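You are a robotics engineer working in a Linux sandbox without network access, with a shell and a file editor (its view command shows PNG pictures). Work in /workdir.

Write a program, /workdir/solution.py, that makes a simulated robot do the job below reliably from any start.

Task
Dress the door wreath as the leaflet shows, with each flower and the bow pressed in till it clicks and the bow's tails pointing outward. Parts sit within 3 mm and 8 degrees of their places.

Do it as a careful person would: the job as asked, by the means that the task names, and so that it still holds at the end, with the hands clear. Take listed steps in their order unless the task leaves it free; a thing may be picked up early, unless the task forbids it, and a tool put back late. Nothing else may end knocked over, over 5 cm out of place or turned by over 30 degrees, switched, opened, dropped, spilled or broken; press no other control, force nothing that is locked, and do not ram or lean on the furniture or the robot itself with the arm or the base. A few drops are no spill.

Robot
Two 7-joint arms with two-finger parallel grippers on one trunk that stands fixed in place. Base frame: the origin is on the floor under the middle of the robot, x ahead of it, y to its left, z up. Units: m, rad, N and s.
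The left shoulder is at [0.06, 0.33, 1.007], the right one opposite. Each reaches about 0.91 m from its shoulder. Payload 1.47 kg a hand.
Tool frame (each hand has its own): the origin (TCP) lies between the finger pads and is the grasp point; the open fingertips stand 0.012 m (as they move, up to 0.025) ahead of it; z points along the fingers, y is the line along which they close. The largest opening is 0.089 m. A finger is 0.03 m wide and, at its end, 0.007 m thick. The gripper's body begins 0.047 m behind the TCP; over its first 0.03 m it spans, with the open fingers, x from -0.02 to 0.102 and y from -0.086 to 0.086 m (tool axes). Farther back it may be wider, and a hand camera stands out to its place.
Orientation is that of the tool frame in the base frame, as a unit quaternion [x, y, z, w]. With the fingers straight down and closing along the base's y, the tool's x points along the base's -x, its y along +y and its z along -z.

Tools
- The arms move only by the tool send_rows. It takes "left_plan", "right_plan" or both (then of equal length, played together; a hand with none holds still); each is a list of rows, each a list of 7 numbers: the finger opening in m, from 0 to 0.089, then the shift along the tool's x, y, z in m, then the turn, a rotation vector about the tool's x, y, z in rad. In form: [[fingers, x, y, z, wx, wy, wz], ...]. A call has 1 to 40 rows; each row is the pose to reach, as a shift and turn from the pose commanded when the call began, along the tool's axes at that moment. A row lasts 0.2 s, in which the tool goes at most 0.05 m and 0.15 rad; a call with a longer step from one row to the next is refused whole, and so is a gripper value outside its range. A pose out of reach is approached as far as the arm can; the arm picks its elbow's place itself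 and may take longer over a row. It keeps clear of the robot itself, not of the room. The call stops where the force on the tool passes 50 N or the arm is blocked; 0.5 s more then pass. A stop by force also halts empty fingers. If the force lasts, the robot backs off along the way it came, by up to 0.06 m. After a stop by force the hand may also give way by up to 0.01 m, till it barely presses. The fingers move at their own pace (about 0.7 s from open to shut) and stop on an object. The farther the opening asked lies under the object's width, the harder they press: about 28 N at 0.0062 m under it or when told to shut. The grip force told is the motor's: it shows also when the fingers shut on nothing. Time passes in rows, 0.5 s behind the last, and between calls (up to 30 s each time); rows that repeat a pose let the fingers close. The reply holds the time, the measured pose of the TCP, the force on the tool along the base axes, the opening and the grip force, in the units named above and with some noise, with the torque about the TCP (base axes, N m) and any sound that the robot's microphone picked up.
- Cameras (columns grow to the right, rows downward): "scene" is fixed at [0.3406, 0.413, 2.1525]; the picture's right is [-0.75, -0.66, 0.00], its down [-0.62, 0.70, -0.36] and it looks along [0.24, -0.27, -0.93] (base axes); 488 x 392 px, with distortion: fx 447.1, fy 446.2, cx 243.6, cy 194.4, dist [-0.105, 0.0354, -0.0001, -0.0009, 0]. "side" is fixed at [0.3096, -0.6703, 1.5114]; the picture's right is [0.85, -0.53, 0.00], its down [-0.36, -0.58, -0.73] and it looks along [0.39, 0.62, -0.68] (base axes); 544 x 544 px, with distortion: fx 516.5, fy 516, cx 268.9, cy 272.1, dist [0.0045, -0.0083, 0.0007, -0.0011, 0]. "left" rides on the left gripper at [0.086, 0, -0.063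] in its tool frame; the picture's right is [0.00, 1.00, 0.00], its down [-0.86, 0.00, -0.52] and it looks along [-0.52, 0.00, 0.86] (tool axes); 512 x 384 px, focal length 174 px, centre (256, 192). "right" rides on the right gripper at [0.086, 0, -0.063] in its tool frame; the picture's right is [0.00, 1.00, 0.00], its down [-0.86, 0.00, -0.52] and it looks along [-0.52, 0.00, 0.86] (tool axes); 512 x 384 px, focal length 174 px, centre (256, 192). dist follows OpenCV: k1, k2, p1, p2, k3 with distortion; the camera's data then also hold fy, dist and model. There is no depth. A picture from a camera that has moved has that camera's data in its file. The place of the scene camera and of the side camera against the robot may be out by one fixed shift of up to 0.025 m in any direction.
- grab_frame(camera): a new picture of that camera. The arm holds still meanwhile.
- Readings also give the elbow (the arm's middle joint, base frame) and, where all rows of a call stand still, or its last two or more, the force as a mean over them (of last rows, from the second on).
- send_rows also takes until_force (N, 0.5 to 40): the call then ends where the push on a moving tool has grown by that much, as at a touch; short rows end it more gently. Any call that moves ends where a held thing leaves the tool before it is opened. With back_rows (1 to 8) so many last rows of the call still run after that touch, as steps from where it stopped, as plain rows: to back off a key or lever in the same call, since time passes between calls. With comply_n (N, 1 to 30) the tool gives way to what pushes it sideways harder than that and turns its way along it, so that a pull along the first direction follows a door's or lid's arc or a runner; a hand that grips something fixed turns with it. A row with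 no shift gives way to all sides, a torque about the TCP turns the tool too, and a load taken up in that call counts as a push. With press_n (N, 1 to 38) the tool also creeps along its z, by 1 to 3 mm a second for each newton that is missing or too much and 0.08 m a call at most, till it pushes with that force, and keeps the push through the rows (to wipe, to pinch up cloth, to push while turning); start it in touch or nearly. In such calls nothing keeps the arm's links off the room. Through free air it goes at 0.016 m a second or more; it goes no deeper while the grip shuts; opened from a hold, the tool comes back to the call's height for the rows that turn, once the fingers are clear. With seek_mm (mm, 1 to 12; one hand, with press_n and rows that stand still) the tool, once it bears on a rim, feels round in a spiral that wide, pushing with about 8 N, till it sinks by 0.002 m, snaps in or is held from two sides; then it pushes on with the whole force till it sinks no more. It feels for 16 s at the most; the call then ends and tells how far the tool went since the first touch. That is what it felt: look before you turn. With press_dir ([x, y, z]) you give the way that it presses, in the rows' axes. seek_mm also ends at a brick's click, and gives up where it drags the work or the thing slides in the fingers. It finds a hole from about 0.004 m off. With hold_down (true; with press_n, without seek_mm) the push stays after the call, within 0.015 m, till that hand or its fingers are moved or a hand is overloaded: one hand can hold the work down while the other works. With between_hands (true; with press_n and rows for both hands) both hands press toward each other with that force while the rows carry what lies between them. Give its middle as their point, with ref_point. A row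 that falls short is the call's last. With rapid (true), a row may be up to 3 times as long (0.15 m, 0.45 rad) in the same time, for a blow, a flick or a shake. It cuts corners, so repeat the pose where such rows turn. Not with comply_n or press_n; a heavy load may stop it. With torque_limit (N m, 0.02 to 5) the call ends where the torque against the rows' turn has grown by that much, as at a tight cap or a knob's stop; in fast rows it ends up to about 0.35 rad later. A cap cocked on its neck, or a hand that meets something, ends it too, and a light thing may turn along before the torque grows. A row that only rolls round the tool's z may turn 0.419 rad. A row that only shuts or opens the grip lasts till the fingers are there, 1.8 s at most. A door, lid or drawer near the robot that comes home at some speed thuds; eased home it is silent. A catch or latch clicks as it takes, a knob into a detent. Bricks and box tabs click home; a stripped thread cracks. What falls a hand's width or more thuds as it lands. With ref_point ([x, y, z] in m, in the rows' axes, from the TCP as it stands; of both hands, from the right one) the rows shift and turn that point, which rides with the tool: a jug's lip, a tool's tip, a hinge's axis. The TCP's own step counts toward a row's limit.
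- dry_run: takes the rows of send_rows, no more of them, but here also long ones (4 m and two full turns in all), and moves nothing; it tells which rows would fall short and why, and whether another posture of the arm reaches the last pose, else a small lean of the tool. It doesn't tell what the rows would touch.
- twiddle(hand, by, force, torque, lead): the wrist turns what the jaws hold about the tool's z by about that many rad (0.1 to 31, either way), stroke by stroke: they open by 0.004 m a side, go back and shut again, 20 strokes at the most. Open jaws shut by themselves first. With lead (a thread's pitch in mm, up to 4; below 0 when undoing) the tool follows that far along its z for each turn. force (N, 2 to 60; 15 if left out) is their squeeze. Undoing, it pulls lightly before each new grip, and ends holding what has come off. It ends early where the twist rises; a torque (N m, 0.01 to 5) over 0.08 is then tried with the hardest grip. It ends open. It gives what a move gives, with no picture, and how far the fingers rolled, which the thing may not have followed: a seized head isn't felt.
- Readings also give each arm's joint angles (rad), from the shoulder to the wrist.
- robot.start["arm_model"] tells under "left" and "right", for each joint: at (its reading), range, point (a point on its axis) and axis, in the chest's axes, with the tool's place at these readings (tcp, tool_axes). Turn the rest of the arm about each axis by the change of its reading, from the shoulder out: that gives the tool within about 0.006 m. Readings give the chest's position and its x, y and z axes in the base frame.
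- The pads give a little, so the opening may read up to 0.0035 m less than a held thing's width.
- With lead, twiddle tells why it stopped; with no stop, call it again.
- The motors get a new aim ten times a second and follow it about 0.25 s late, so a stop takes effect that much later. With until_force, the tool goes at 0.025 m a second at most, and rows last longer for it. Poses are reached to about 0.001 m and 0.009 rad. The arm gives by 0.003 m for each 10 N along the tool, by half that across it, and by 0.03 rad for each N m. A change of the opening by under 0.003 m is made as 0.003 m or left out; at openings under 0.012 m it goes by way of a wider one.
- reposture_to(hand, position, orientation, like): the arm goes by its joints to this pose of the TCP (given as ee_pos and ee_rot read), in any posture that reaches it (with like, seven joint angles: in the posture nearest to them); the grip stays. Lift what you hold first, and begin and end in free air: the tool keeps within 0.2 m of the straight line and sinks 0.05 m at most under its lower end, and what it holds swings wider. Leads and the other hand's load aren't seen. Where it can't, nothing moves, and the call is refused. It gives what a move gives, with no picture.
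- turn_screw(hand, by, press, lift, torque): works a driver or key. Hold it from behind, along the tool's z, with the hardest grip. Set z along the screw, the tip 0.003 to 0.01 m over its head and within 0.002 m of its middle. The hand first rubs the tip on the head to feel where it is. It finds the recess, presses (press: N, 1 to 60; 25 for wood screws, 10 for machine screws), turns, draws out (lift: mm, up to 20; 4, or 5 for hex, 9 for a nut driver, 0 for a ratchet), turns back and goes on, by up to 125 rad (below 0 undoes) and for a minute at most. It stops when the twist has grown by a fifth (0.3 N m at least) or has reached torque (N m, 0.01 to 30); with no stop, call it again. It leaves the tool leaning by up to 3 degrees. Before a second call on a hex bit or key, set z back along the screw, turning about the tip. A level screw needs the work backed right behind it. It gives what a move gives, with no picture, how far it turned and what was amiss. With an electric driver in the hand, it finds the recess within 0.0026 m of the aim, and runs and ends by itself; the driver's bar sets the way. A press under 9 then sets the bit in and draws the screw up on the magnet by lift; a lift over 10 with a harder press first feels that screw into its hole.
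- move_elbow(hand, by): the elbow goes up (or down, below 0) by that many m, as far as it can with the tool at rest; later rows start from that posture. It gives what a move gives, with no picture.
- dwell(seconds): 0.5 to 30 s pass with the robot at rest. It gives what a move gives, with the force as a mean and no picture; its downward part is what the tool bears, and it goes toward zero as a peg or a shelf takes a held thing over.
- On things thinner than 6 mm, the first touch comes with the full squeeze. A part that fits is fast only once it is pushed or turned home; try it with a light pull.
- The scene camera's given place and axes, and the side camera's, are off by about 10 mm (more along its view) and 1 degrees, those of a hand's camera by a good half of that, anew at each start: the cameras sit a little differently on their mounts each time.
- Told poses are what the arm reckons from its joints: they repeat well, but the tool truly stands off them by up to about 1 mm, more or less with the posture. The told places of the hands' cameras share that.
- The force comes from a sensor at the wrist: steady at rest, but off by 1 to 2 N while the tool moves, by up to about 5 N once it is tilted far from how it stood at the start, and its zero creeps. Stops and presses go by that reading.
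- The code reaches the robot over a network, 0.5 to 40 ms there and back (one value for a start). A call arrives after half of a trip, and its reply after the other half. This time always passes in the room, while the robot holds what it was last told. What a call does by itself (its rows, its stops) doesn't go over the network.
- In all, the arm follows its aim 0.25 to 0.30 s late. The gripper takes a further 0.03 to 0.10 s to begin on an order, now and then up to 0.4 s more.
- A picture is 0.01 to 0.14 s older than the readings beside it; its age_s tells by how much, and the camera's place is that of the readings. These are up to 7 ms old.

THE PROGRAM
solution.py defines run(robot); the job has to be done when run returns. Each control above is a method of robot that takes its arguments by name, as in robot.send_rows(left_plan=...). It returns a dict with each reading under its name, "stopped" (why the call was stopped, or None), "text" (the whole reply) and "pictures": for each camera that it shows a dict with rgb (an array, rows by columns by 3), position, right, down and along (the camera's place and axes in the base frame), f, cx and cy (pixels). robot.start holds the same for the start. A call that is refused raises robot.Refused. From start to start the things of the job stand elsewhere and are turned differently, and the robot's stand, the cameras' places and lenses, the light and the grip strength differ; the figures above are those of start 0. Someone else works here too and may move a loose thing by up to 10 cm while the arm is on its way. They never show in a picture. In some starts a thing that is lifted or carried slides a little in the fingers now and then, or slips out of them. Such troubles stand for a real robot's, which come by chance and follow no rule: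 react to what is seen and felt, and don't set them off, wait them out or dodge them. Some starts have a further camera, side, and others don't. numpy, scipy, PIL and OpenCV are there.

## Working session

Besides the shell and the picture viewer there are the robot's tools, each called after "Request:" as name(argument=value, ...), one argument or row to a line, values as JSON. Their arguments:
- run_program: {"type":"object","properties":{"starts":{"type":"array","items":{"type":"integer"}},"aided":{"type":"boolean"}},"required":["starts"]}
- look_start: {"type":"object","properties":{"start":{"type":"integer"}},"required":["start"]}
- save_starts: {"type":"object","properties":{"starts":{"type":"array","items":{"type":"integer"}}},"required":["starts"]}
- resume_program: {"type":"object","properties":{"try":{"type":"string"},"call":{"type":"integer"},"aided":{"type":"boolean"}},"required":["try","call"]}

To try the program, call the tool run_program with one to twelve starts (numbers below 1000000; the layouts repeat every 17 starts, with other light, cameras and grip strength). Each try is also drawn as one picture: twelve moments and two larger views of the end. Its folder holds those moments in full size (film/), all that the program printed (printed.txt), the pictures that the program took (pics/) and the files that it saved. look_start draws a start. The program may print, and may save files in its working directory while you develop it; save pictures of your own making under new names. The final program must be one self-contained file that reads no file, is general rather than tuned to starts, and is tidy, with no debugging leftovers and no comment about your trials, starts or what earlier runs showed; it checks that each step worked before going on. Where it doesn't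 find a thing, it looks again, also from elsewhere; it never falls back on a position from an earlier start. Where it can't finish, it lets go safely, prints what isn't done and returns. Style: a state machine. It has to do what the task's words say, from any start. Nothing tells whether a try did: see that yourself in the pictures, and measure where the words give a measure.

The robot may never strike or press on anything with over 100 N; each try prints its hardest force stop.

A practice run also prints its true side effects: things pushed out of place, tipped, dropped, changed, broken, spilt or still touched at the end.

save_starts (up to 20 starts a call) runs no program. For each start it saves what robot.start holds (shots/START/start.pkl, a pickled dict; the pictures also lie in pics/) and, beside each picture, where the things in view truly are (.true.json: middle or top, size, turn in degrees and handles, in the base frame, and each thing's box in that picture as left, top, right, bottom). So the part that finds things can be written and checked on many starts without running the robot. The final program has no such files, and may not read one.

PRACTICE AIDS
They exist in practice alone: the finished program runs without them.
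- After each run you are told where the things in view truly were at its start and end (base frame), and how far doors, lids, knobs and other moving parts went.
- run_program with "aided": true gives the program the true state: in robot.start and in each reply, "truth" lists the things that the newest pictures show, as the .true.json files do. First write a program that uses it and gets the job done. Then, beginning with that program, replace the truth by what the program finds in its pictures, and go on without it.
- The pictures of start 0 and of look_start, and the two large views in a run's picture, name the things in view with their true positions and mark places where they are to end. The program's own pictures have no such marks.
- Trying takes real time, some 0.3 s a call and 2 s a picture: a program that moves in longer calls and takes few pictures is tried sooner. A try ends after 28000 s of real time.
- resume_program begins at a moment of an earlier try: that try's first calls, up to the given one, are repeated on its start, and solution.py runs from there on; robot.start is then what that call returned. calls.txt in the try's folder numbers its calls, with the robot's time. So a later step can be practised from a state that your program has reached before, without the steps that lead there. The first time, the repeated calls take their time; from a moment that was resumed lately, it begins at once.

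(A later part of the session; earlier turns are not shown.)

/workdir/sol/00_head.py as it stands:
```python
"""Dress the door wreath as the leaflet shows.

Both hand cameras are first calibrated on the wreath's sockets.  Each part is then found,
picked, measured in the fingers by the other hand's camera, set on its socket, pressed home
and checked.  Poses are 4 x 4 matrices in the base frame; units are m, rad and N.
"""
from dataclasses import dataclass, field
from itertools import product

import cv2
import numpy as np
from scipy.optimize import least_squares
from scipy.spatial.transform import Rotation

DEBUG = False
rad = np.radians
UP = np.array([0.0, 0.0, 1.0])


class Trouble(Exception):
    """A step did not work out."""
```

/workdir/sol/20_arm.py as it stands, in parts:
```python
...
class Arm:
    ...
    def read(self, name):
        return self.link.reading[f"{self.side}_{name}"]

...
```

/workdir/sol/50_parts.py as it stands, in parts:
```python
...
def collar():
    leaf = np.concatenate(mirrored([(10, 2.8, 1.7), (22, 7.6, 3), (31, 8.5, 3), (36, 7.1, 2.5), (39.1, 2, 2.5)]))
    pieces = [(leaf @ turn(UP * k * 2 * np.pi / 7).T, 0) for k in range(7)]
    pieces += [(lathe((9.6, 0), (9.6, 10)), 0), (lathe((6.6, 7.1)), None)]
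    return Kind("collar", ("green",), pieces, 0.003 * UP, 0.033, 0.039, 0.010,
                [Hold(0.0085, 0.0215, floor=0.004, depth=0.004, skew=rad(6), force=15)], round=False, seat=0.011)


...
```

```bash
cd /workdir; cat sol/60_fit.py sol/70_plan.py; cat dev/off.py dev/tail_collect.py dev/ld.py
```

```text
# ---------------------------------------------------------------------------- seeing parts

def spot_parts(view, kind, table):
    """Rough places of the heads of this kind that a picture shows, the clearest first."""
    chart = Chart([0.71, view.camera[1, 3], table + min(kind.head[2], 0.026)], (0.27, 0.4), 0.002)
    rgb = view.sample(chart.points)
    patch = shade(rgb, kind.colours[0])
    match = chart.rings(patch, (0, 0.9 * kind.patch, 1.0), (kind.patch + 0.005, kind.patch + 0.012, -0.8))
    if kind is DAISY:
        match -= chart.rings(1 - shade(rgb, "white"), (0.009, 0.015, 0.6))
    if kind.name.endswith("rose"):
        match -= chart.rings(shade(rgb, "red"), (0, 0.02, 1.0))
    peaks = np.argwhere((match == cv2.dilate(match, np.ones((21, 21)))) & (match > 0.24))
    return [chart.point(peak) for peak in sorted(peaks, key=lambda peak: -match[tuple(peak)])]


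class Window:
    """A square cut from a picture round a part, for matching the part's outline.

    Poses are taken in `frame`: the base frame, or the tool frame of a hand that holds the part.
    """
    HALF, CELL, FINE = 52, 0.001, 4

    def __init__(self, view, kind, centre, frame=np.eye(4), loose=False):
        camera = view.camera
        sight = carry(frame, centre) - camera[:3, 3]
        camera = pose(camera[:3, 3], turn(swing(camera[:3, 2], unit(sight))) @ camera[:3, :3])
        self.kind, self.depth = kind, np.linalg.norm(sight)
        self.loose = loose              # taken by the other hand, whose place is known less well
        self.from_frame = np.linalg.inv(camera) @ frame
        self.v, self.u = (np.mgrid[-self.HALF:self.HALF, -self.HALF:self.HALF] + 0.5) * self.CELL
        self.rgb = view.sample(carry(camera, np.dstack([self.u, self.v, np.full_like(self.u, self.depth)])))
        self.seen = np.dstack([shade(self.rgb, colour) for colour in kind.colours])
        hidden = cv2.erode(blackness(self.rgb), np.ones((2, 2)))
        self.weight = 1 - cv2.dilate(hidden, np.ones((4, 4)))[..., None]

    def draw(self, part, shift=(0, 0)):
        local = pose([*(self.loose * np.asarray(shift)), 0]) @ self.from_frame @ part
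        canvas = np.zeros((2 * self.HALF * self.FINE,) * 2 + (3,), np.uint8)
        pieces = [(carry(local, points), colour) for points, colour in self.kind.pieces]
        for points, colour in sorted(pieces, key=lambda piece: -np.linalg.norm(piece[0].mean(0))):
            cells = points[:, :2] / np.maximum(points[:, 2:], 0.01) * self.depth / self.CELL + self.HALF
            outline = cv2.convexHull(np.round(8 * (cells * self.FINE - 0.5)).astype(np.int32))
            cv2.fillConvexPoly(canvas, outline, [255 * (colour == k) for k in range(3)], cv2.LINE_8, 3)
        small = cv2.resize(canvas, (2 * self.HALF,) * 2, interpolation=cv2.INTER_AREA)
        return small[..., :len(self.kind.colours)] * np.float32(1 / 255)

    def errors(self, part, blur, shift=(0, 0)):
        return cv2.GaussianBlur((self.draw(part, shift) - self.seen) * self.weight, (0, 0), blur).ravel()

    def overlap(self, part, shift=(0, 0)):
        """How well, from 0 to 1, the drawn part and the colours in and near it agree."""
        drawn = self.draw(part, shift)
        near = cv2.dilate(drawn, np.ones((9, 9))).reshape(drawn.shape) * self.weight
        return np.sum(np.minimum(drawn, self.seen) * near) / (np.sum(np.maximum(drawn, self.seen) * near) + 1)

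    def ray(self):
        """The camera's place and its line of sight to the middle of the part's first colour."""
        colour = self.seen[..., 0] ** 2
        if self.kind is DAISY:
            colour = colour * cv2.blur(shade(self.rgb, "white"), (25, 25)) ** 3
        middle = np.zeros(2)
        for margin in (0.02, 0.012, 0.006, 0.004):
            mass = colour * (np.hypot(self.u - middle[0], self.v - middle[1]) < self.kind.patch + margin) + 1e-9
            middle = np.array([np.sum(mass * self.u), np.sum(mass * self.v)]) / mass.sum()
        camera = np.linalg.inv(self.from_frame)
        return camera[:3, 3], camera[:3, :3] @ unit(np.r_[middle, self.depth])


@dataclass
class Fit:
    """A part's pose as matched to some windows."""
    windows: list
    part: np.ndarray
    shift: np.ndarray = field(default_factory=lambda: np.zeros(2))      # of the loose windows

    def errors(self, blur):
        return np.concatenate([w.errors(self.part, blur, self.shift) for w in self.windows] + [self.shift / 0.001])

    def misfit(self, blur=1.5):
        return float(np.sum(self.errors(blur) ** 2))

    def quality(self):
        return min(window.overlap(self.part, self.shift) for window in self.windows)

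    def nudged(self, change):
        head = pose(self.windows[0].kind.head)
        part = self.part @ head @ pose(change[:3], turn(change[3:6])) @ np.linalg.inv(head)
        return Fit(self.windows, part, self.shift + change[6:])

    def refined(self, blurs, tilting=True):
        """A better fit nearby, by one damped Gauss-Newton step for each blur."""
        free = [True] * 3 + [tilting] * 2 + [not self.windows[0].kind.round] + [self.windows[-1].loose] * 2
        steps = np.diag([0.0006] * 3 + [0.035] * 3 + [0.0006] * 2)[free]
        fit = self
        for blur in blurs:
            slopes = np.array([fit.nudged(step / 2).errors(blur) - fit.nudged(-step / 2).errors(blur) for step in steps])
            change = np.linalg.solve(slopes @ slopes.T + 0.01 * np.eye(len(steps)), -slopes @ fit.errors(blur))
            change *= 8 / max(8, np.abs(change).max())
            fit = min((fit.nudged(share * change @ steps) for share in (0, 0.5, 1, 2)), key=lambda f: f.misfit(blur))
        return fit


def best_fit(open_windows, guess, rotations):
    """Match a part whose head is near `guess`, starting from the likeliest of these rotations."""
    rays = [window.ray() for window in open_windows(guess)]
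    planes = [np.eye(3) - np.outer(line, line) for _, line in rays]
    head = np.linalg.solve(sum(planes) + 0.01 * np.eye(3),
                           sum(plane @ eye for plane, (eye, _) in zip(planes, rays)) + 0.01 * guess)
    windows = open_windows(head)
    trials = [Fit(windows, pose(place - rotation @ windows[0].kind.head, rotation))
              for place in (guess, head) for rotation in rotations]
    trials = sorted(trials, key=lambda trial: trial.misfit(2.5))[:3] + [trials[len(rotations)]]
    return min((trial.refined((2.5, 2.5, 1.5)) for trial in trials), key=Fit.misfit).refined((1.5, 0.8, 0.8, 0.8))


def resting_turns(kind):
    """Rotations in which a part may have come to rest."""
    if kind is COLLAR:
        return [turn(UP * angle) for angle in np.arange(5) * 2 * np.pi / 35]
    spins = [turn(UP * angle) for angle in np.arange(16) * np.pi / 8]
    leaning = [spin @ turn([0, kind.lean, 0]) for spin in spins]
    if kind is BOW:
        return spins + leaning + [spin @ turn([0, -rad(70), 0]) for spin in spins]
    return [np.eye(3), turn([np.pi, 0, 0])] + leaning


def fit_resting(views, kind, guess):
    """Match a part that lies or stands near `guess`; a slight tilt counts only if it shows clearly."""
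    fit = best_fit(lambda head: [Window(view, kind, head) for view in views], guess, resting_turns(kind))
    if tilt(fit.part) < rad(22):
        righting = fit.part[:3, :3].T @ swing(fit.part[:3, 2], UP)
        upright = fit.nudged(np.r_[0, 0, 0, righting, 0, 0]).refined((0.8, 0.8), tilting=False)
        if upright.misfit(0.8) < 1.3 * fit.misfit(0.8):
            return upright
    return fit


def fit_held(kind, expected, own_view, other_views):
    """Match a held part in the tool frame; `other_views` pairs pictures with the holder's poses."""
    def open_windows(head):
        return [Window(own_view, kind, head, own_view.tool)] + [
            Window(view, kind, head, tool, loose=True) for view, tool in other_views]

    spins = (0,) if kind.round else (0, -0.3, 0.3)
    rotations = [turn([0, pitch, 0]) @ expected[:3, :3] @ turn(UP * spin)
                 for pitch in (0, -0.3, 0.3, -0.6, 0.6, -0.9, 0.9) for spin in spins]
    return best_fit(open_windows, carry(expected, kind.head), rotations)


# ---------------------------------------------------------------------------- planning

RACK_HEIGHT, PLATE_HEIGHT = 0.020, 0.009
FINGER_HALF_WIDTH = 0.015
APPROACH = 0.035


def hand_points(closed, opened):
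    """Points on the hand's outside in the tool frame, with the fingers anywhere between two gaps."""
    tip = fingertip(closed)
    end = [(x, tip) for x in (-0.011, -0.005, 0, 0.005, 0.011)]
    end += [(side * x, tip - back) for side in (1, -1) for x, back in ((0.014, 0.001), (0.015, 0.004))]
    points = [(x, y, z) for x, z in end for y in (closed / 2 + 0.001, opened / 2 + 0.002, opened / 2 + 0.007)]
    points += [(x, y, tip - back) for x in (-0.015, 0, 0.015) for back in (0.009, 0.016, 0.026)
               for y in (closed / 2 + 0.001, opened / 2 + 0.012)]
    points += [(x, opened / 2 + out, z) for x in (-0.018, 0.018) for out, z in ((0.025, -0.015), (0.05, -0.045))]
    points += [(x, y, z) for x, half, z in ((0.024, 0.052, -0.047), (-0.024, 0.052, -0.047), (0.102, 0.013, -0.047),
                                            (-0.056, 0.021, -0.078), (-0.056, 0.021, -0.098), (-0.056, 0.021, -0.116),
                                            (-0.05, 0.04, -0.16), (-0.055, 0.05, -0.22)) for y in (0, half / 2, half)]
    return np.concatenate([np.array(points) * [1, side, 1] for side in (1, -1)])


class Relief:
    """The heights of the things round a place."""

    def __init__(self, centre, wreath, placed):
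        self.table = wreath.table
        self.chart = Chart([*centre[:2], self.table], 0.2, 0.002)
        self.heights = np.full(self.chart.points.shape[:2], self.table, np.float32)
        self.from_middle = self.distance(wreath.centre)
        self.add(self.from_middle < 0.147, self.table + PLATE_HEIGHT)
        self.add((self.from_middle > 0.083) & (self.from_middle < 0.147), self.table + RACK_HEIGHT)
        for socket in range(SOCKETS):
            self.add(self.distance(wreath.top(socket)) < 0.007, wreath.top(socket)[2])
        for kind, socket in placed:
            top = wreath.top(socket)
            self.add(self.distance(top) < kind.radius, top[2] - kind.seat + kind.height)

    def distance(self, point):
        return np.linalg.norm(self.chart.points[..., :2] - point[:2], axis=-1)

    def add(self, mask, height):
        grown = cv2.dilate(mask.astype(np.uint8), np.ones((3, 3))) > 0
        self.heights[grown] = np.maximum(self.heights[grown], height)

    def hull(self, cells):
        mask = np.zeros(self.heights.shape, np.uint8)
        return cv2.fillConvexPoly(mask, cv2.convexHull(np.round(cells[:, ::-1]).astype(np.int32)), 1)

    def add_seen(self, views, kind, part):
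        """Add the racks and the loose parts, other than this one, that all the pictures agree on."""
        def agreed(colour, rise):
            shots = [view.sample(self.chart.points + rise * UP) for view in views]
            shades = np.array([shade(rgb, colour) for rgb in shots])
            hidden = np.array([blackness(rgb) for rgb in shots])
            return (np.maximum(shades, hidden).min(0) > 0.5) & (shades.max(0) > 0.5)

        def cleaned(mask, size=3):
            return cv2.morphologyEx((mask & (self.from_middle > 0.15)).astype(np.uint8), cv2.MORPH_OPEN, np.ones((size, size)))

        count, labels = cv2.connectedComponents(cleaned(agreed("wood", RACK_HEIGHT), 5))
        for label in range(1, count):
            self.add(self.hull(np.argwhere(labels == label)), self.table + RACK_HEIGHT)
        own = cv2.dilate(self.hull(self.chart.index(carry(part, kind.points))), np.ones((5, 5))) > 0
        for other in KINDS:
            rises = (0.003,) if other is COLLAR else (0.016, 0.023, 0.03, 0.037)
            mask = cleaned(np.any([agreed(other.colours[0], rise) for rise in rises], axis=0) & ~own)
            if other is DAISY:          # only its small core has a colour
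                gerberas = cv2.dilate(cv2.morphologyEx(mask, cv2.MORPH_OPEN, disc(6)), disc(5))
                mask = cv2.dilate(mask * (1 - gerberas), disc(8)) * ~own
            self.add(mask, self.table + other.height + (0 if other is COLLAR else 0.004))

    def clearance(self, positions, rotations, points):
        """For each pose, the height of its lowest point over what is under that point."""
        world = positions[:, None] + points @ rotations.transpose(0, 2, 1)
        return np.min(world[..., 2] - self.chart.lookup(self.heights, world), axis=1)


def attitudes(twists, pitches, rolls):
    """Every combination of these angles, as rows, and its tool axes."""
    angles = np.array(list(product(twists, pitches, rolls)))
    level = Rotation.from_rotvec(angles[:, :1] * UP).as_matrix() @ attitude(0.0)
    return angles, level @ Rotation.from_rotvec(angles[:, [2, 1]] @ np.eye(3)[:2]).as_matrix()


def reach_cost(arm, positions, rotations, lift):
    """How awkward each tool pose is for the arm, there and lifted; infinite if out of its reach."""
    fingers = rotations[:, :, 2]
    slack = np.minimum(arm.slack(positions, fingers), arm.slack(positions + lift * UP, fingers))
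    level = rotations[:, :, 0] + fingers * rotations[:, 2:, 0] / (1.0001 - fingers[:, 2:])
    twist = np.abs(wrapped(bearing(level) - arm.azimuth(positions)))
    pitch, roll = np.arcsin(rotations[:, 2, 0]), np.abs(np.arcsin(rotations[:, 2, 1]))
    cost = (ramp(slack, 0.015, 0.0) ** 2 + 0.4 * (twist / rad(90)) ** 2 + 0.3 * (pitch / rad(45)) ** 2
            + 2 * ramp(pitch, rad(48), rad(68)) + ramp(pitch, rad(-10), rad(-30)) + 0.5 * (roll / rad(20)) ** 2)
    possible = (slack > 0.0012) & (twist < TWIST_RANGE) & (fingers[:, 2] < -np.cos(rad(68))) & (pitch > rad(-31))
    return np.where(possible, cost, np.inf)


@dataclass
class Grasp:
    hold: Hold
    tool: np.ndarray
    opening: float
    cost: float

    def above(self):
        """Where the fingers start from: straight up, as far as they can with the part between them."""
        closing = self.tool[:3, 1]
        return moved(self.tool, APPROACH * unit(UP - closing * closing[2]))


def plan_grasps(arm, kind, part, relief):
    """Ways to take a part, the best first."""
    axis = part[:3, 2]
    line = bearing(part[:3, 0] if kind is BOW else axis) if kind is BOW or tilt(part) > rad(20) else arm.azimuth(part[:3, 3])
    _, axes = attitudes(line + rad(np.arange(0, 360, 10)), rad(np.arange(-30, 61, 5)), rad(np.arange(-25, 26, 5)))
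    grasps = []
    for hold in kind.holds:
        pinch = carry(part, hold.height * UP)
        closing = axes[:, :, 1]
        skew = np.arcsin(np.abs(closing @ axis)) if hold.across is None else np.arccos(
            np.minimum(np.abs(closing @ part[:3, :3] @ hold.across), 1))
        rotations, skew = axes[skew < hold.skew], skew[skew < hold.skew]
        best = np.full(len(rotations), np.inf)
        chosen = [None] * len(rotations)
        for side, depth in product((0, -0.006, 0.006, -0.0105, 0.0105), (0.004, 0.0055, 0.007, 0.009)):
            positions = pinch - rotations @ [side, 0, fingertip(hold.width) - depth]
            cost = (reach_cost(arm, positions, rotations, APPROACH) + 1.5 * (skew / hold.skew) ** 2 + 3 * (skew / rad(30)) ** 2
                    + 0.6 * (side / 0.0105) ** 2 + 1.5 * ((depth - hold.depth) / 0.005) ** 2)
            for spare in (0.014, 0.008):
                live = np.flatnonzero(cost < best)
                points = hand_points(hold.width, hold.width + spare)
                clearance = relief.clearance(positions[live], rotations[live], points)
                if hold.floor is not None:
                    lowest = np.min(points @ (axis @ rotations[live]).T, axis=0) + (positions[live] - part[:3, 3]) @ axis
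                    clearance[lowest < hold.floor] = -1
                total = cost[live] + ramp(clearance, 0.004, 0.0) + (0.014 - spare) / 0.008
                for n, value in zip(live[clearance > 0.0005], total[clearance > 0.0005]):
                    if value < best[n]:
                        best[n], chosen[n] = value, Grasp(hold, pose(positions[n], rotations[n]), hold.width + spare, value)
        grasps += [grasp for grasp in chosen if grasp is not None]
    return sorted(grasps, key=lambda grasp: grasp.cost)


@dataclass
class Placing:
    """A tool pose with the held part's foot at the top of its socket, and how deep it may go."""
    tool: np.ndarray
    depth: float
    cost: float


RELEASE = 0.008         # how much wider than a part the fingers open to let it go


def plan_placings(arm, kind, held, gap, wreath, socket, relief):
    """Ways to put a held part on its socket, the best first; `held` is its pose in the tool frame."""
    spins = np.array([0.0]) if kind is BOW else rad(np.arange(0, 360, 10))
    upright = Rotation.from_rotvec(np.outer(wreath.outward(socket) + spins, UP)).as_matrix()
    rotations = upright @ held[:3, :3].T
    positions = wreath.top(socket) - rotations @ held[:3, 3]
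    spare = relief.clearance(positions, rotations, hand_points(gap, gap + RELEASE)) - 0.002
    cost = reach_cost(arm, positions - 0.012 * UP, rotations, 0.03) + 1.5 * ramp(spare, min(kind.seat, 0.014), 0.005)
    return [Placing(pose(positions[n], rotations[n]), min(spare[n], kind.seat - 0.004), cost[n])
            for n in np.argsort(cost) if np.isfinite(cost[n]) and spare[n] > 0.006]

import sys; sys.path[:0]=['/workdir','/workdir/dev']
from ld import *
import types, glob
s=types.ModuleType('s'); sys.modules['s']=s
exec(compile(''.join(open(f).read() for f in sorted(glob.glob('/workdir/sol/*.py'))),'sol','exec'),s.__dict__)
RUNS=['runs/010_start19']+[f'runs/011_start{n}' for n in (18,20,21,23,24,25,27,31)]
class FakeArm(s.Arm):
    def __init__(a,side):
        a.side=side; a.sign=1 if side=='left' else -1; a.shoulder=np.array([0.06,0.33*a.sign,1.007]); a.mount=s.CAMERA_MOUNT; a._g=0.089; a.told_offset=np.zeros(3); a.asked_gap=0.089
    gap=property(lambda a:a._g)
def views(D):
    arms={h:FakeArm(h) for h in ('left','right')}
    for l in D['log']:
        if 'pic' in l:
            a=arms[l['side']]; a._g=l['gap']; l['view']=s.View(l['pic'],a)
    return arms
def u8(x): return np.clip(x*210,0,255).astype(np.uint8)
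def kind_of(name):
    for k,n in [(s.COLLAR,'collar'),(s.DAISY,'daisy'),(s.BOW,'bow'),(s.YELLOW,'yellow'),(s.RED,'red'),(s.PINK,'pink'),(s.PURPLE,'purple')]:
        if n in name: return k
def calibrated(r):
    C=pickle.load(open('/workdir/dev/cal.pkl','rb')); D=load(r); arms=views(D); D['w']={}
    for h,a in arms.items(): a.mount,a.told_offset,c,an,ra=C[r,h]; D['w'][h]=s.Wreath(c,an,ra)
    D['arms']=arms; return D
def groups(D):
    G={}
    for l in D['log']:
        if l['tag'][0]=='part': G.setdefault((l['tag'][1],tuple(l['tag'][2]),l['tag'][3],l['tag'][4]),[]).append(l['view'])
    return G
def overlay(w,part,z=2):
    im=cv2.resize(u8(w.rgb*(0.6+0.4*w.weight)),None,fx=z,fy=z,interpolation=cv2.INTER_CUBIC); d=w.draw(part)
    for c in range(d.shape[2]):
        m=(cv2.resize(d[...,c],None,fx=z,fy=z)>0.5).astype(np.uint8); cv2.drawContours(im,cv2.findContours(m,cv2.RETR_LIST,cv2.CHAIN_APPROX_NONE)[0],-1,[(0,255,255),(255,0,255),(255,255,0)][c],1)
    return im

import pickle, time
np.set_printoptions(precision=4, suppress=True, linewidth=160)
LOG=[]
class View:
    def __init__(s,pic,tool,mount,gap): s.pic=pic; s.tool=tool; s.gap=gap
def snap(arm,tag):
    r=arm.link.robot.grab_frame(camera=arm.side); pic=dict(r['pictures'][arm.side])
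    pic['rgb']=cv2.imencode('.png',pic['rgb'])[1]
    LOG.append(dict(tag=tag,side=arm.side,pic=pic,tool=arm.pose,gap=arm.gap,truth=r.get('truth'),joints=arm.read('joint angles')))
def run(robot):
    link=Link(robot); L,R=Arm(link,'left'),Arm(link,'right')
    park=lambda a: pose([0.45,0.40*a.sign,0.98],attitude(0,rad(20)))
    things={}
    for t in robot.start['truth']: things[(t['name'],tuple(t['centre']))]=t
    cs=[np.array(t['centre']) for t in things.values() if 'collar' in t['name']]
    for a in (L,R):
        a.move(park(a))
    for a in (L,R):
        for y in (0.52,0.28,0.04):
            a.move(pose([0.49,y*a.sign,0.96],attitude(0,rad(36)))); snap(a,'over')
            for t in LOG[-1]['truth']: things[(t['name'],tuple(t['centre']))]=t
        yc=YC[START[0]] if False else None
        import sys
        pic=robot.grab_frame(camera=a.side)['pictures'][a.side]
        A=np.array([pic['right'],pic['down'],pic['along']]); best=None
        rgb=pic['rgb'].astype(float); warm=((rgb[...,0]-rgb[...,2])/(rgb.sum(2)+30)>0.08)
        def val(X):
            c=(X-pic['position'])@A.T; u=(c[:,0]/c[:,2]*pic['f']+256).astype(int).clip(0,511); v=(c[:,1]/c[:,2]*pic['f']+192).astype(int).clip(0,383); return warm[v,u].mean()
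        H=heading(np.linspace(0,6.28,40))
        yc=max(np.arange(-0.2,0.21,0.01),key=lambda y: val(np.array([0.68,y,0.76])+0.11*H)+val(np.array([0.68,y,0.76])+0.13*H)-val(np.array([0.68,y,0.76])+0.06*H))
        W=np.array([0.68,yc,0.768]); az=a.azimuth(W)
        for tw,pit,d,off in [(0,30,0.24,0),(65,30,0.2,0.03),(40,0,0.2,0.05),(-40,0,0.2,0.05),(-65,30,0.2,0.03),(0,25,0.17,0.06),(0,42,0.2,0.03)]:
            try:
                a.move(a.viewpoint(W-off*heading(az),d,attitude(az+rad(tw),rad(pit)),0.835)); snap(a,'cal')
            except Trouble as e: print('cal',a.side,tw,pit,e)
        mine=sorted([t for t in things.values() if (t['centre'][1]-yc)*a.sign>0],key=lambda t:t['centre'][1]*a.sign)
        for t in mine:
            c=np.array(t['centre']); az=a.azimuth(c); dist=np.linalg.norm((c-a.shoulder)[:2])
            Rm=attitude(az,rad(np.interp(dist,[0.7,0.85],[20,42])))
            for side,back in [(0.07,0),(-0.07,0),(0,0.07)]:
                try:
                    (a.travel if side>0 else a.move)(a.viewpoint(c+side*heading(az+np.pi/2)-back*heading(az),0.15,Rm,0.84)); snap(a,('part',t['name'],t['centre'],t['yaw'],t['tilt']))
                except Trouble as e: print('part',a.side,t['name'],e)
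        a.travel(park(a))
    pickle.dump(dict(log=LOG,things=list(things.values()),start={k:v for k,v in robot.start.items() if k!='pictures'}),open('log.pkl','wb'))
import sys, pickle, glob, cv2, numpy as np
sys.path.insert(0,'/workdir/dev')
np.set_printoptions(precision=4, suppress=True, linewidth=170)
def load(path):
    D=pickle.load(open(path+'/log.pkl','rb'))
    for l in D['log']:
        if 'pic' in l and l['pic']['rgb'].ndim<3: l['pic']['rgb']=cv2.imdecode(l['pic']['rgb'],1)
    return D
def wr(name,rgb): cv2.imwrite('/workdir/v/'+name+'.png',np.ascontiguousarray(rgb[...,::-1]))
def grid(ims,n):
    h=max(i.shape[0] for i in ims); w=max(i.shape[1] for i in ims)
    out=np.zeros((h*((len(ims)+n-1)//n),w*n,3),np.uint8)
    for k,i in enumerate(ims): out[k//n*h:k//n*h+i.shape[0],k%n*w:k%n*w+i.shape[1]]=i if i.ndim==3 else i[...,None]
    return out
```

View /workdir/start0/pics/000_side.png

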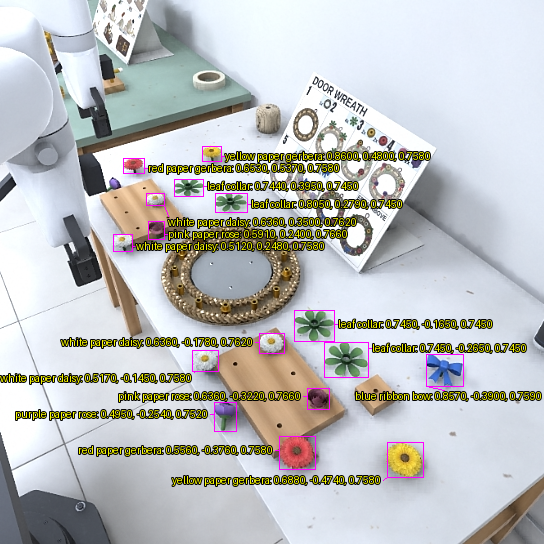

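```bash
cd /workdir; cat dev/t_plan.py dev/t_cal.py; ls v | head -50; ls shots; cat dev/base.py | head -80
```

```text
from off import *
import time
from multiprocessing import Pool
cv2.setNumThreads(1)
def job(r):
    D=calibrated(r); out=[]; txt=[]
    # survey
    T=[(kind_of(t['name']),np.array(t['centre'])) for t in D['things']]
    for k in s.KINDS:
        sp=[p for l in D['log'] if l['tag']=='over' for p in s.spot_parts(l['view'],k,D['w'][l['side']].table)]
        mine=[c for kk,c in T if kk is k]
        for c in mine:
            d=sorted(np.linalg.norm((p-c)[:2]) for p in sp)
            if not d or d[0]>0.02: txt.append(f'{r[-2:]} missed {k.name} {c}')
        for p in sp:
            if min([np.linalg.norm((p-c)[:2]) for c in mine]+[1])>0.025: txt.append(f'{r[-2:]} extra {k.name} {p[:2].round(2)}')
    for (n,c,yaw,tl),V in groups(D).items():
        k=kind_of(n); a=V[0].arm; w=D['w'][a.side]
        t=time.time(); F=s.fit_resting(V,k,np.array(c)+[0,0,0.008*(k is not s.COLLAR)]); t1=time.time()
        rel=s.Relief(F.part[:3,3],w,[]); rel.add_seen(V,k,F.part); t2=time.time()
        G=s.plan_grasps(a,k,F.part,rel); t3=time.time()
        i=[j for j,(kk,so) in enumerate(s.LEAFLET) if kk is k and ((so<6)==(a.side=='left'))][0]; so=s.LEAFLET[i][1]
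        wr_=s.Relief(w.top(so),w,s.LEAFLET[:i]); best=None
        for g in G:
            if best and g.cost>best[0]: break
            P=s.plan_placings(a,k,np.linalg.inv(g.tool)@F.part,g.hold.width,w,so,wr_)
            if P and (not best or g.cost+P[0].cost<best[0]): best=(g.cost+P[0].cost,g,P[0])
        t4=time.time()
        g=best[1] if best else G[0] if G else None
        im=cv2.resize(u8(V[0].sample(rel.chart.points+[0,0,0.02])),None,fx=2,fy=2); h=cv2.resize(rel.heights-rel.table,None,fx=2,fy=2,interpolation=0)
        for lv in (0.005,0.015,0.025): cv2.drawContours(im,cv2.findContours((h>lv).astype(np.uint8),cv2.RETR_LIST,1)[0],-1,(0,0,255),1)
        if g:
            for q in rel.chart.index(s.carry(g.tool,s.hand_points(g.hold.width,g.opening))): cv2.circle(im,(int(q[1]*2+1),int(q[0]*2+1)),1,(255,0,0),-1)
        ang=lambda T:np.degrees(s.attitude_angles(T[:3,:3])).round().astype(int)
        d=f"{r[-2:]} {a.side[0]} {k.name[:8]:8} d{np.linalg.norm((F.part[:3,3]-a.shoulder)[:2]):.2f} tilt {tl}/{np.degrees(s.tilt(F.part)):.0f} hd {np.degrees(s.wrapped(s.bearing(F.part[:3,0 if k is s.BOW else 2])-a.azimuth(F.part[:3,3]))):.0f} q{F.quality():.2f} n{len(G)} "+(f"pick {ang(g.tool)} w{g.hold.width} c{g.cost:.1f}" if g else 'NONE')+(f" place {so} {ang(best[2].tool)} dep {best[2].depth*1000:.0f} c{best[2].cost:.1f}" if best else ' STAGE')
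        out.append(dict(d=d,im=im[70:330,70:330],hard=(not best) or best[0]>3.0 or k is s.BOW or F.quality()<0.6,t=np.diff([t,t1,t2,t3,t4]),e=(s.carry(F.part,[0.013*(k is s.BOW),0,k.height/2])-c)*1000,k=k.name,dt=np.degrees(s.tilt(F.part))-tl))
    return out,txt
R=Pool(2).map(job,RUNS); print('\n'.join(sum([x[1] for x in R],[]))); R=sum([x[0] for x in R],[])
H=[x for x in R if x['hard']]; print('\n'.join(x['d'] for x in H)); print(np.mean([x['t'] for x in R],0),np.max([x['t'] for x in R],0))
wr('a',grid([x['im'] for x in H][:30],6))
from off import *
import time
out={}; s.DEBUG=True
for r in RUNS:
    D=load(r); arms=views(D)
    for h,a in arms.items():
        L=[l for l in D['log'] if l['side']==h]
        a.told_offset=np.mean([l['tool'][:3,3]-l['view'].told[:3,3] for l in L],0)
        t=time.time(); o=[l['view'] for l in L if l['tag']=='over']; w0=s.find_wreath(o[2])
        if w0 is None: print(r,h,'no wreath'); continue
        V=[l['view'] for l in L if l['tag']=='cal']
        pass
        w=s.calibrate(a,V,w0)
        if w is None: print(r,h,'fail',w); continue
        E=np.linalg.inv(s.CAMERA_MOUNT)@a.mount
        n=sum(s.sight_socket(v,w.top(k),0.0008) is not None for v in V for k in range(13))
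        print(r[-2:],h[0],w0.centre[:2],round(w0.angle,3),'->',w.centre,round(w.angle,4),round(w.radius,4),'mount',(E[:3,3]*1000).round(1),np.degrees(s.turn_vector(E[:3,:3])).round(2),n,round(time.time()-t,1))
        out[r,h]=(a.mount,a.told_offset,w.centre,w.angle,w.radius)
pickle.dump(out,open('/workdir/dev/cal.pkl','wb'))
a.png
b.png
m0.png
m1.png
m2.png
0
1
10
11
12
13
14
15
16
2
3
4
5
6
7
8
9
import time, pickle
import numpy as np
from scipy.spatial.transform import Rotation as Rot
np.set_printoptions(precision=4, suppress=True, linewidth=160)
DOWN = np.diag([-1.0, 1.0, -1.0])
def Rz(a): return Rot.from_rotvec([0,0,a]).as_matrix()
def Ry(a): return Rot.from_rotvec([0,a,0]).as_matrix()
def Rx(a): return Rot.from_rotvec([a,0,0]).as_matrix()
rad=np.radians
class Bot:
    def __init__(s, robot):
        s.r=robot; s.last=robot.start; s.gap={'left':0.089,'right':0.089}; s.log=[]
    def pose(s,h):
        return np.array(s.last[h+'_ee_pos']), Rot.from_quat(s.last[h+'_ee_rot']).as_matrix()
    def rows(s,h,p,R,gap,step=0.04,astep=0.12,hold=0):
        p0,R0=s.pose(h)
        d=R0.T@(np.array(p)-p0); w=Rot.from_matrix(R0.T@R).as_rotvec()
        n=int(max(1,np.ceil(np.linalg.norm(d)/step),np.ceil(np.linalg.norm(w)/astep)))
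        return [[gap,*(d*min(1,k/n)).tolist(),*(w*min(1,k/n)).tolist()] for k in range(1,n+1+hold)]
    def send(s,h,rows,**kw):
        t=time.time()
        s.last=s.r.send_rows(**{h+'_plan':rows},**kw)
        s.dt=time.time()-t
        if s.last['stopped'] and 'as much as was asked' not in s.last['stopped']: print('STOPPED',s.last['stopped'])
        return s.last
    def move(s,h,p,R=None,gap=None,step=0.04,astep=0.12,hold=0,**kw):
        if R is None: R=s.pose(h)[1]
        if gap is None: gap=s.gap[h]
        s.gap[h]=gap
        return s.send(h,s.rows(h,p,R,gap,step,astep,hold),**kw)
    def err(s,h,p,R):
        p0,R0=s.pose(h); return (p0-p)*1000, np.degrees(Rot.from_matrix(R0@R.T).as_rotvec())
    def grab(s,c,tag=''):
        t=time.time()
        r=s.r.grab_frame(camera=c)
        pic=r['pictures'][c]
        s.log.append(dict(tag=tag,cam=c,pic=pic,read={k:v for k,v in s.last.items() if k!='pictures'},truth=r.get('truth')))
        return r
    def save(s,name='log.pkl'):
        pickle.dump(s.log,open(name,'wb'))
    def show(s,h,tag=''):
        l=s.last
        print(tag,'t',l['time_s'],'pos',l[h+'_ee_pos'],'F',l[h+'_contact_force'],'T',l[h+'_torque'],'gap',l[h+'_finger_gap'],'gf',l[h+'_grasp_force'],[x for x in l['text'].split('\n') if not x.startswith(('left_','right_','chest','time_s','left joints','right joints','truth'))])
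def cam_pose(target,dist,yaw,pitch):
    """tool pose so the camera looks at target from dist; pitch = tool tilt about its y"""
    R=Rz(yaw)@DOWN@Ry(pitch)
    along=R@np.array([-0.517,0,0.856])
    c=np.array(target)-along*dist
    return c-R@np.array([0.086,0,-0.063]),R
SH={'left':np.array([0.06,0.33,1.007]),'right':np.array([0.06,-0.33,1.007])}
FWD=np.diag([1.0,-1.0,-1.0])   # tool down, camera away from the robot
def azim(h,p): d=np.array(p)-SH[h]; return np.arctan2(d[1],d[0])
def ori(az,pitch=0.0): return Rz(az)@FWD@Ry(pitch)
def slack(h,p,R):
    z=R[:,2]; v=np.array(p)-0.2468*z-SH[h]; a=v@z; r=np.linalg.norm(v-a*z)
    return 0.6488-np.hypot(a,r-0.076)
def goto(b,h,p,R,gap=None,n=2,**kw):
    b.move(h,p,R,gap,**kw)
    for i in range(n):
        e,w=b.err(h,p,R)
        if np.linalg.norm(e)<0.3 and np.linalg.norm(w)<0.2: break
        b.move(h,p,R,gap,hold=1)
def flip(b,h):
    s=-1 if b.last[h+'_joint angles'][6]*(1 if h=='left' else -1)<0 else 1
    s=-np.sign(b.last[h+'_joint angles'][6])*(-1 if h=='left' else 1)
    b.send(h,[[b.gap[h],0,0,0,0,0,s*np.pi*k/8] for k in range(1,9)])

def tip(g): return np.interp(g,[0,0.02,0.035,0.045,0.055,0.07,0.089],[0.0244,0.0252,0.0245,0.0234,0.022,0.0187,0.0121])
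def truth(r,near,name=''):
    t=[t for t in (r.get('truth') or []) if name in t['name']]
    if not t: return None
    t=min(t,key=lambda t:np.linalg.norm(np.array(t['centre'])-near)); return t['name'],t['centre'],t['yaw'],t['tilt']
```

```bash
cd /workdir; python - <<'E'
import re
p='sol/50_parts.py'; t=open(p).read()
t=t.replace("floor=0.004, depth=0.004, skew=rad(6), force=15","floor=0.0036, depth=0.004, skew=rad(6), force=15")
open(p,'w').write(t)
p='sol/40_wreath.py'; t=open(p).read()
t=re.sub(r"    if DEBUG: print\('loop'.*\n","",t); open(p,'w').write(t)
p='sol/00_head.py'; t=open(p).read(); t=t.replace("DEBUG = False\n",""); open(p,'w').write(t)
E
time python dev/t_plan.py 2>&1 | tail -90
```

```text
19 missed yellow gerbera [0.689 0.441 0.754]
19 extra yellow gerbera [ 0.76 -0.12]
19 extra purple rose [0.69 0.23]
19 extra purple rose [0.69 0.22]
19 extra purple rose [0.69 0.22]
19 extra purple rose [0.69 0.22]
18 extra pink rose [ 0.83 -0.12]
18 extra purple rose [0.55 0.6 ]
18 extra purple rose [0.55 0.59]
18 extra daisy [0.61 0.25]
20 extra purple rose [0.87 0.4 ]
20 extra purple rose [0.87 0.4 ]
20 extra purple rose [0.87 0.4 ]
20 extra daisy [ 0.57 -0.32]
20 extra daisy [0.56 0.05]
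20 extra daisy [0.57 0.11]
20 extra daisy [0.56 0.05]
20 extra daisy [ 0.66 -0.07]
21 extra purple rose [0.65 0.12]
21 extra purple rose [0.65 0.13]
21 extra purple rose [0.65 0.14]
21 extra purple rose [0.65 0.15]
21 extra daisy [0.61 0.05]
23 extra purple rose [0.83 0.4 ]
23 extra purple rose [0.83 0.4 ]
23 extra purple rose [0.82 0.39]
24 extra purple rose [0.68 0.28]
24 extra purple rose [0.68 0.29]
24 extra purple rose [0.68 0.3 ]
24 extra purple rose [0.68 0.3 ]
25 extra purple rose [0.64 0.14]
25 extra purple rose [0.64 0.15]
25 extra purple rose [0.64 0.17]
25 extra purple rose [0.64 0.17]
25 extra daisy [ 0.51 -0.42]
25 extra daisy [ 0.49 -0.45]
25 extra daisy [ 0.5  -0.46]
25 extra daisy [ 0.5  -0.41]
25 extra daisy [ 0.5 -0.4]
27 extra purple rose [0.7  0.29]
27 extra purple rose [0.69 0.29]
27 extra purple rose [0.68 0.28]
27 extra purple rose [0.7  0.28]
27 extra daisy [ 0.61 -0.05]
27 extra daisy [ 0.61 -0.05]
27 extra daisy [ 0.67 -0.07]
27 extra daisy [0.56 0.05]
27 extra daisy [0.58 0.11]
31 extra purple rose [0.49 0.13]
31 extra purple rose [0.49 0.12]
31 extra purple rose [0.49 0.12]
31 extra purple rose [0.49 0.12]
31 extra purple rose [0.49 0.12]
31 missed daisy [0.692 0.25  0.753]
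31 extra daisy [0.61 0.05]
31 extra daisy [0.55 0.42]
19 l yellow g d0.59 tilt 0/59 hd 25 q0.11 n614 pick [ 29 -10   0] w0.0515 c0.0 place 1 [-18  49   0] dep 12 c0.7
19 r bow      d0.78 tilt 0/0 hd -6 q0.91 n166 pick [-22  20   0] w0.0595 c0.1 STAGE
18 l pink ros d0.54 tilt 63/60 hd -173 q0.85 n465 pick [-13  50  25] w0.0352 c3.9 place 2 [-20  -6   3] dep 16 c0.0
18 r pink ros d0.83 tilt 63/60 hd 105 q0.88 n308 pick [-30  50   0] w0.0352 c4.4 place 10 [-20  -6  26] dep 15 c0.9
18 r bow      d0.56 tilt 0/0 hd -61 q0.92 n670 pick [25  0  0] w0.015 c0.0 place 6 [-90   0   0] dep 16 c0.9
20 r pink ros d0.76 tilt 63/59 hd 41 q0.82 n823 pick [ 34  10 -15] w0.0352 c1.3 place 10 [21 67  2] dep 15 c2.6
20 r bow      d0.56 tilt 0/0 hd -123 q0.87 n660 pick [-44   0   0] w0.015 c0.1 place 6 [-90   0   0] dep 16 c0.8
21 r purple r d0.83 tilt 63/62 hd -101 q0.88 n343 pick [-89 -10  25] w0.0352 c3.2 place 7 [ 6 51  6] dep 15 c0.7
21 r bow      d0.83 tilt 0/0 hd 163 q0.84 n127 pick [-28  30   0] w0.0595 c0.2 STAGE
23 r bow      d0.71 tilt 0/0 hd -102 q0.89 n348 pick [-23   5   0] w0.015 c0.0 place 6 [-90   5   0] dep 16 c0.8
24 r bow      d0.87 tilt 0/0 hd -7 q0.91 n84 pick [-1 45  0] w0.0595 c0.5 STAGE
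25 r pink ros d0.77 tilt 63/64 hd 15 q0.84 n743 pick [17 25  0] w0.0352 c0.1 STAGE
25 r bow      d0.71 tilt 0/0 hd 12 q0.91 n265 pick [-95   0   0] w0.015 c0.3 place 6 [90  0  0] dep 16 c0.2
27 l daisy    d0.46 tilt 0/0 hd 179 q0.52 n2497 pick [-10  20   0] w0.0433 c0.1 place 0 [-44  20   0] dep 15 c0.1
27 r purple r d0.86 tilt 63/61 hd -107 q0.84 n92 pick [ 53  50 -15] w0.0352 c6.0 place 7 [ 36 -12 -29] dep 16 c1.1
27 r bow      d0.68 tilt 0/0 hd -178 q0.89 n346 pick [90  0  0] w0.015 c0.4 place 6 [90  0  0] dep 16 c0.1
31 r bow      d0.66 tilt 0/0 hd -60 q0.90 n535 pick [11  0  0] w0.015 c0.0 place 6 [-90   0   0] dep 16 c0.7
[0.532  0.5959 0.3437 0.0529] [1.2833 0.8018 1.451  0.3865]
real	2m9.291s
user	3m49.115s
sys	0m2.653s
```

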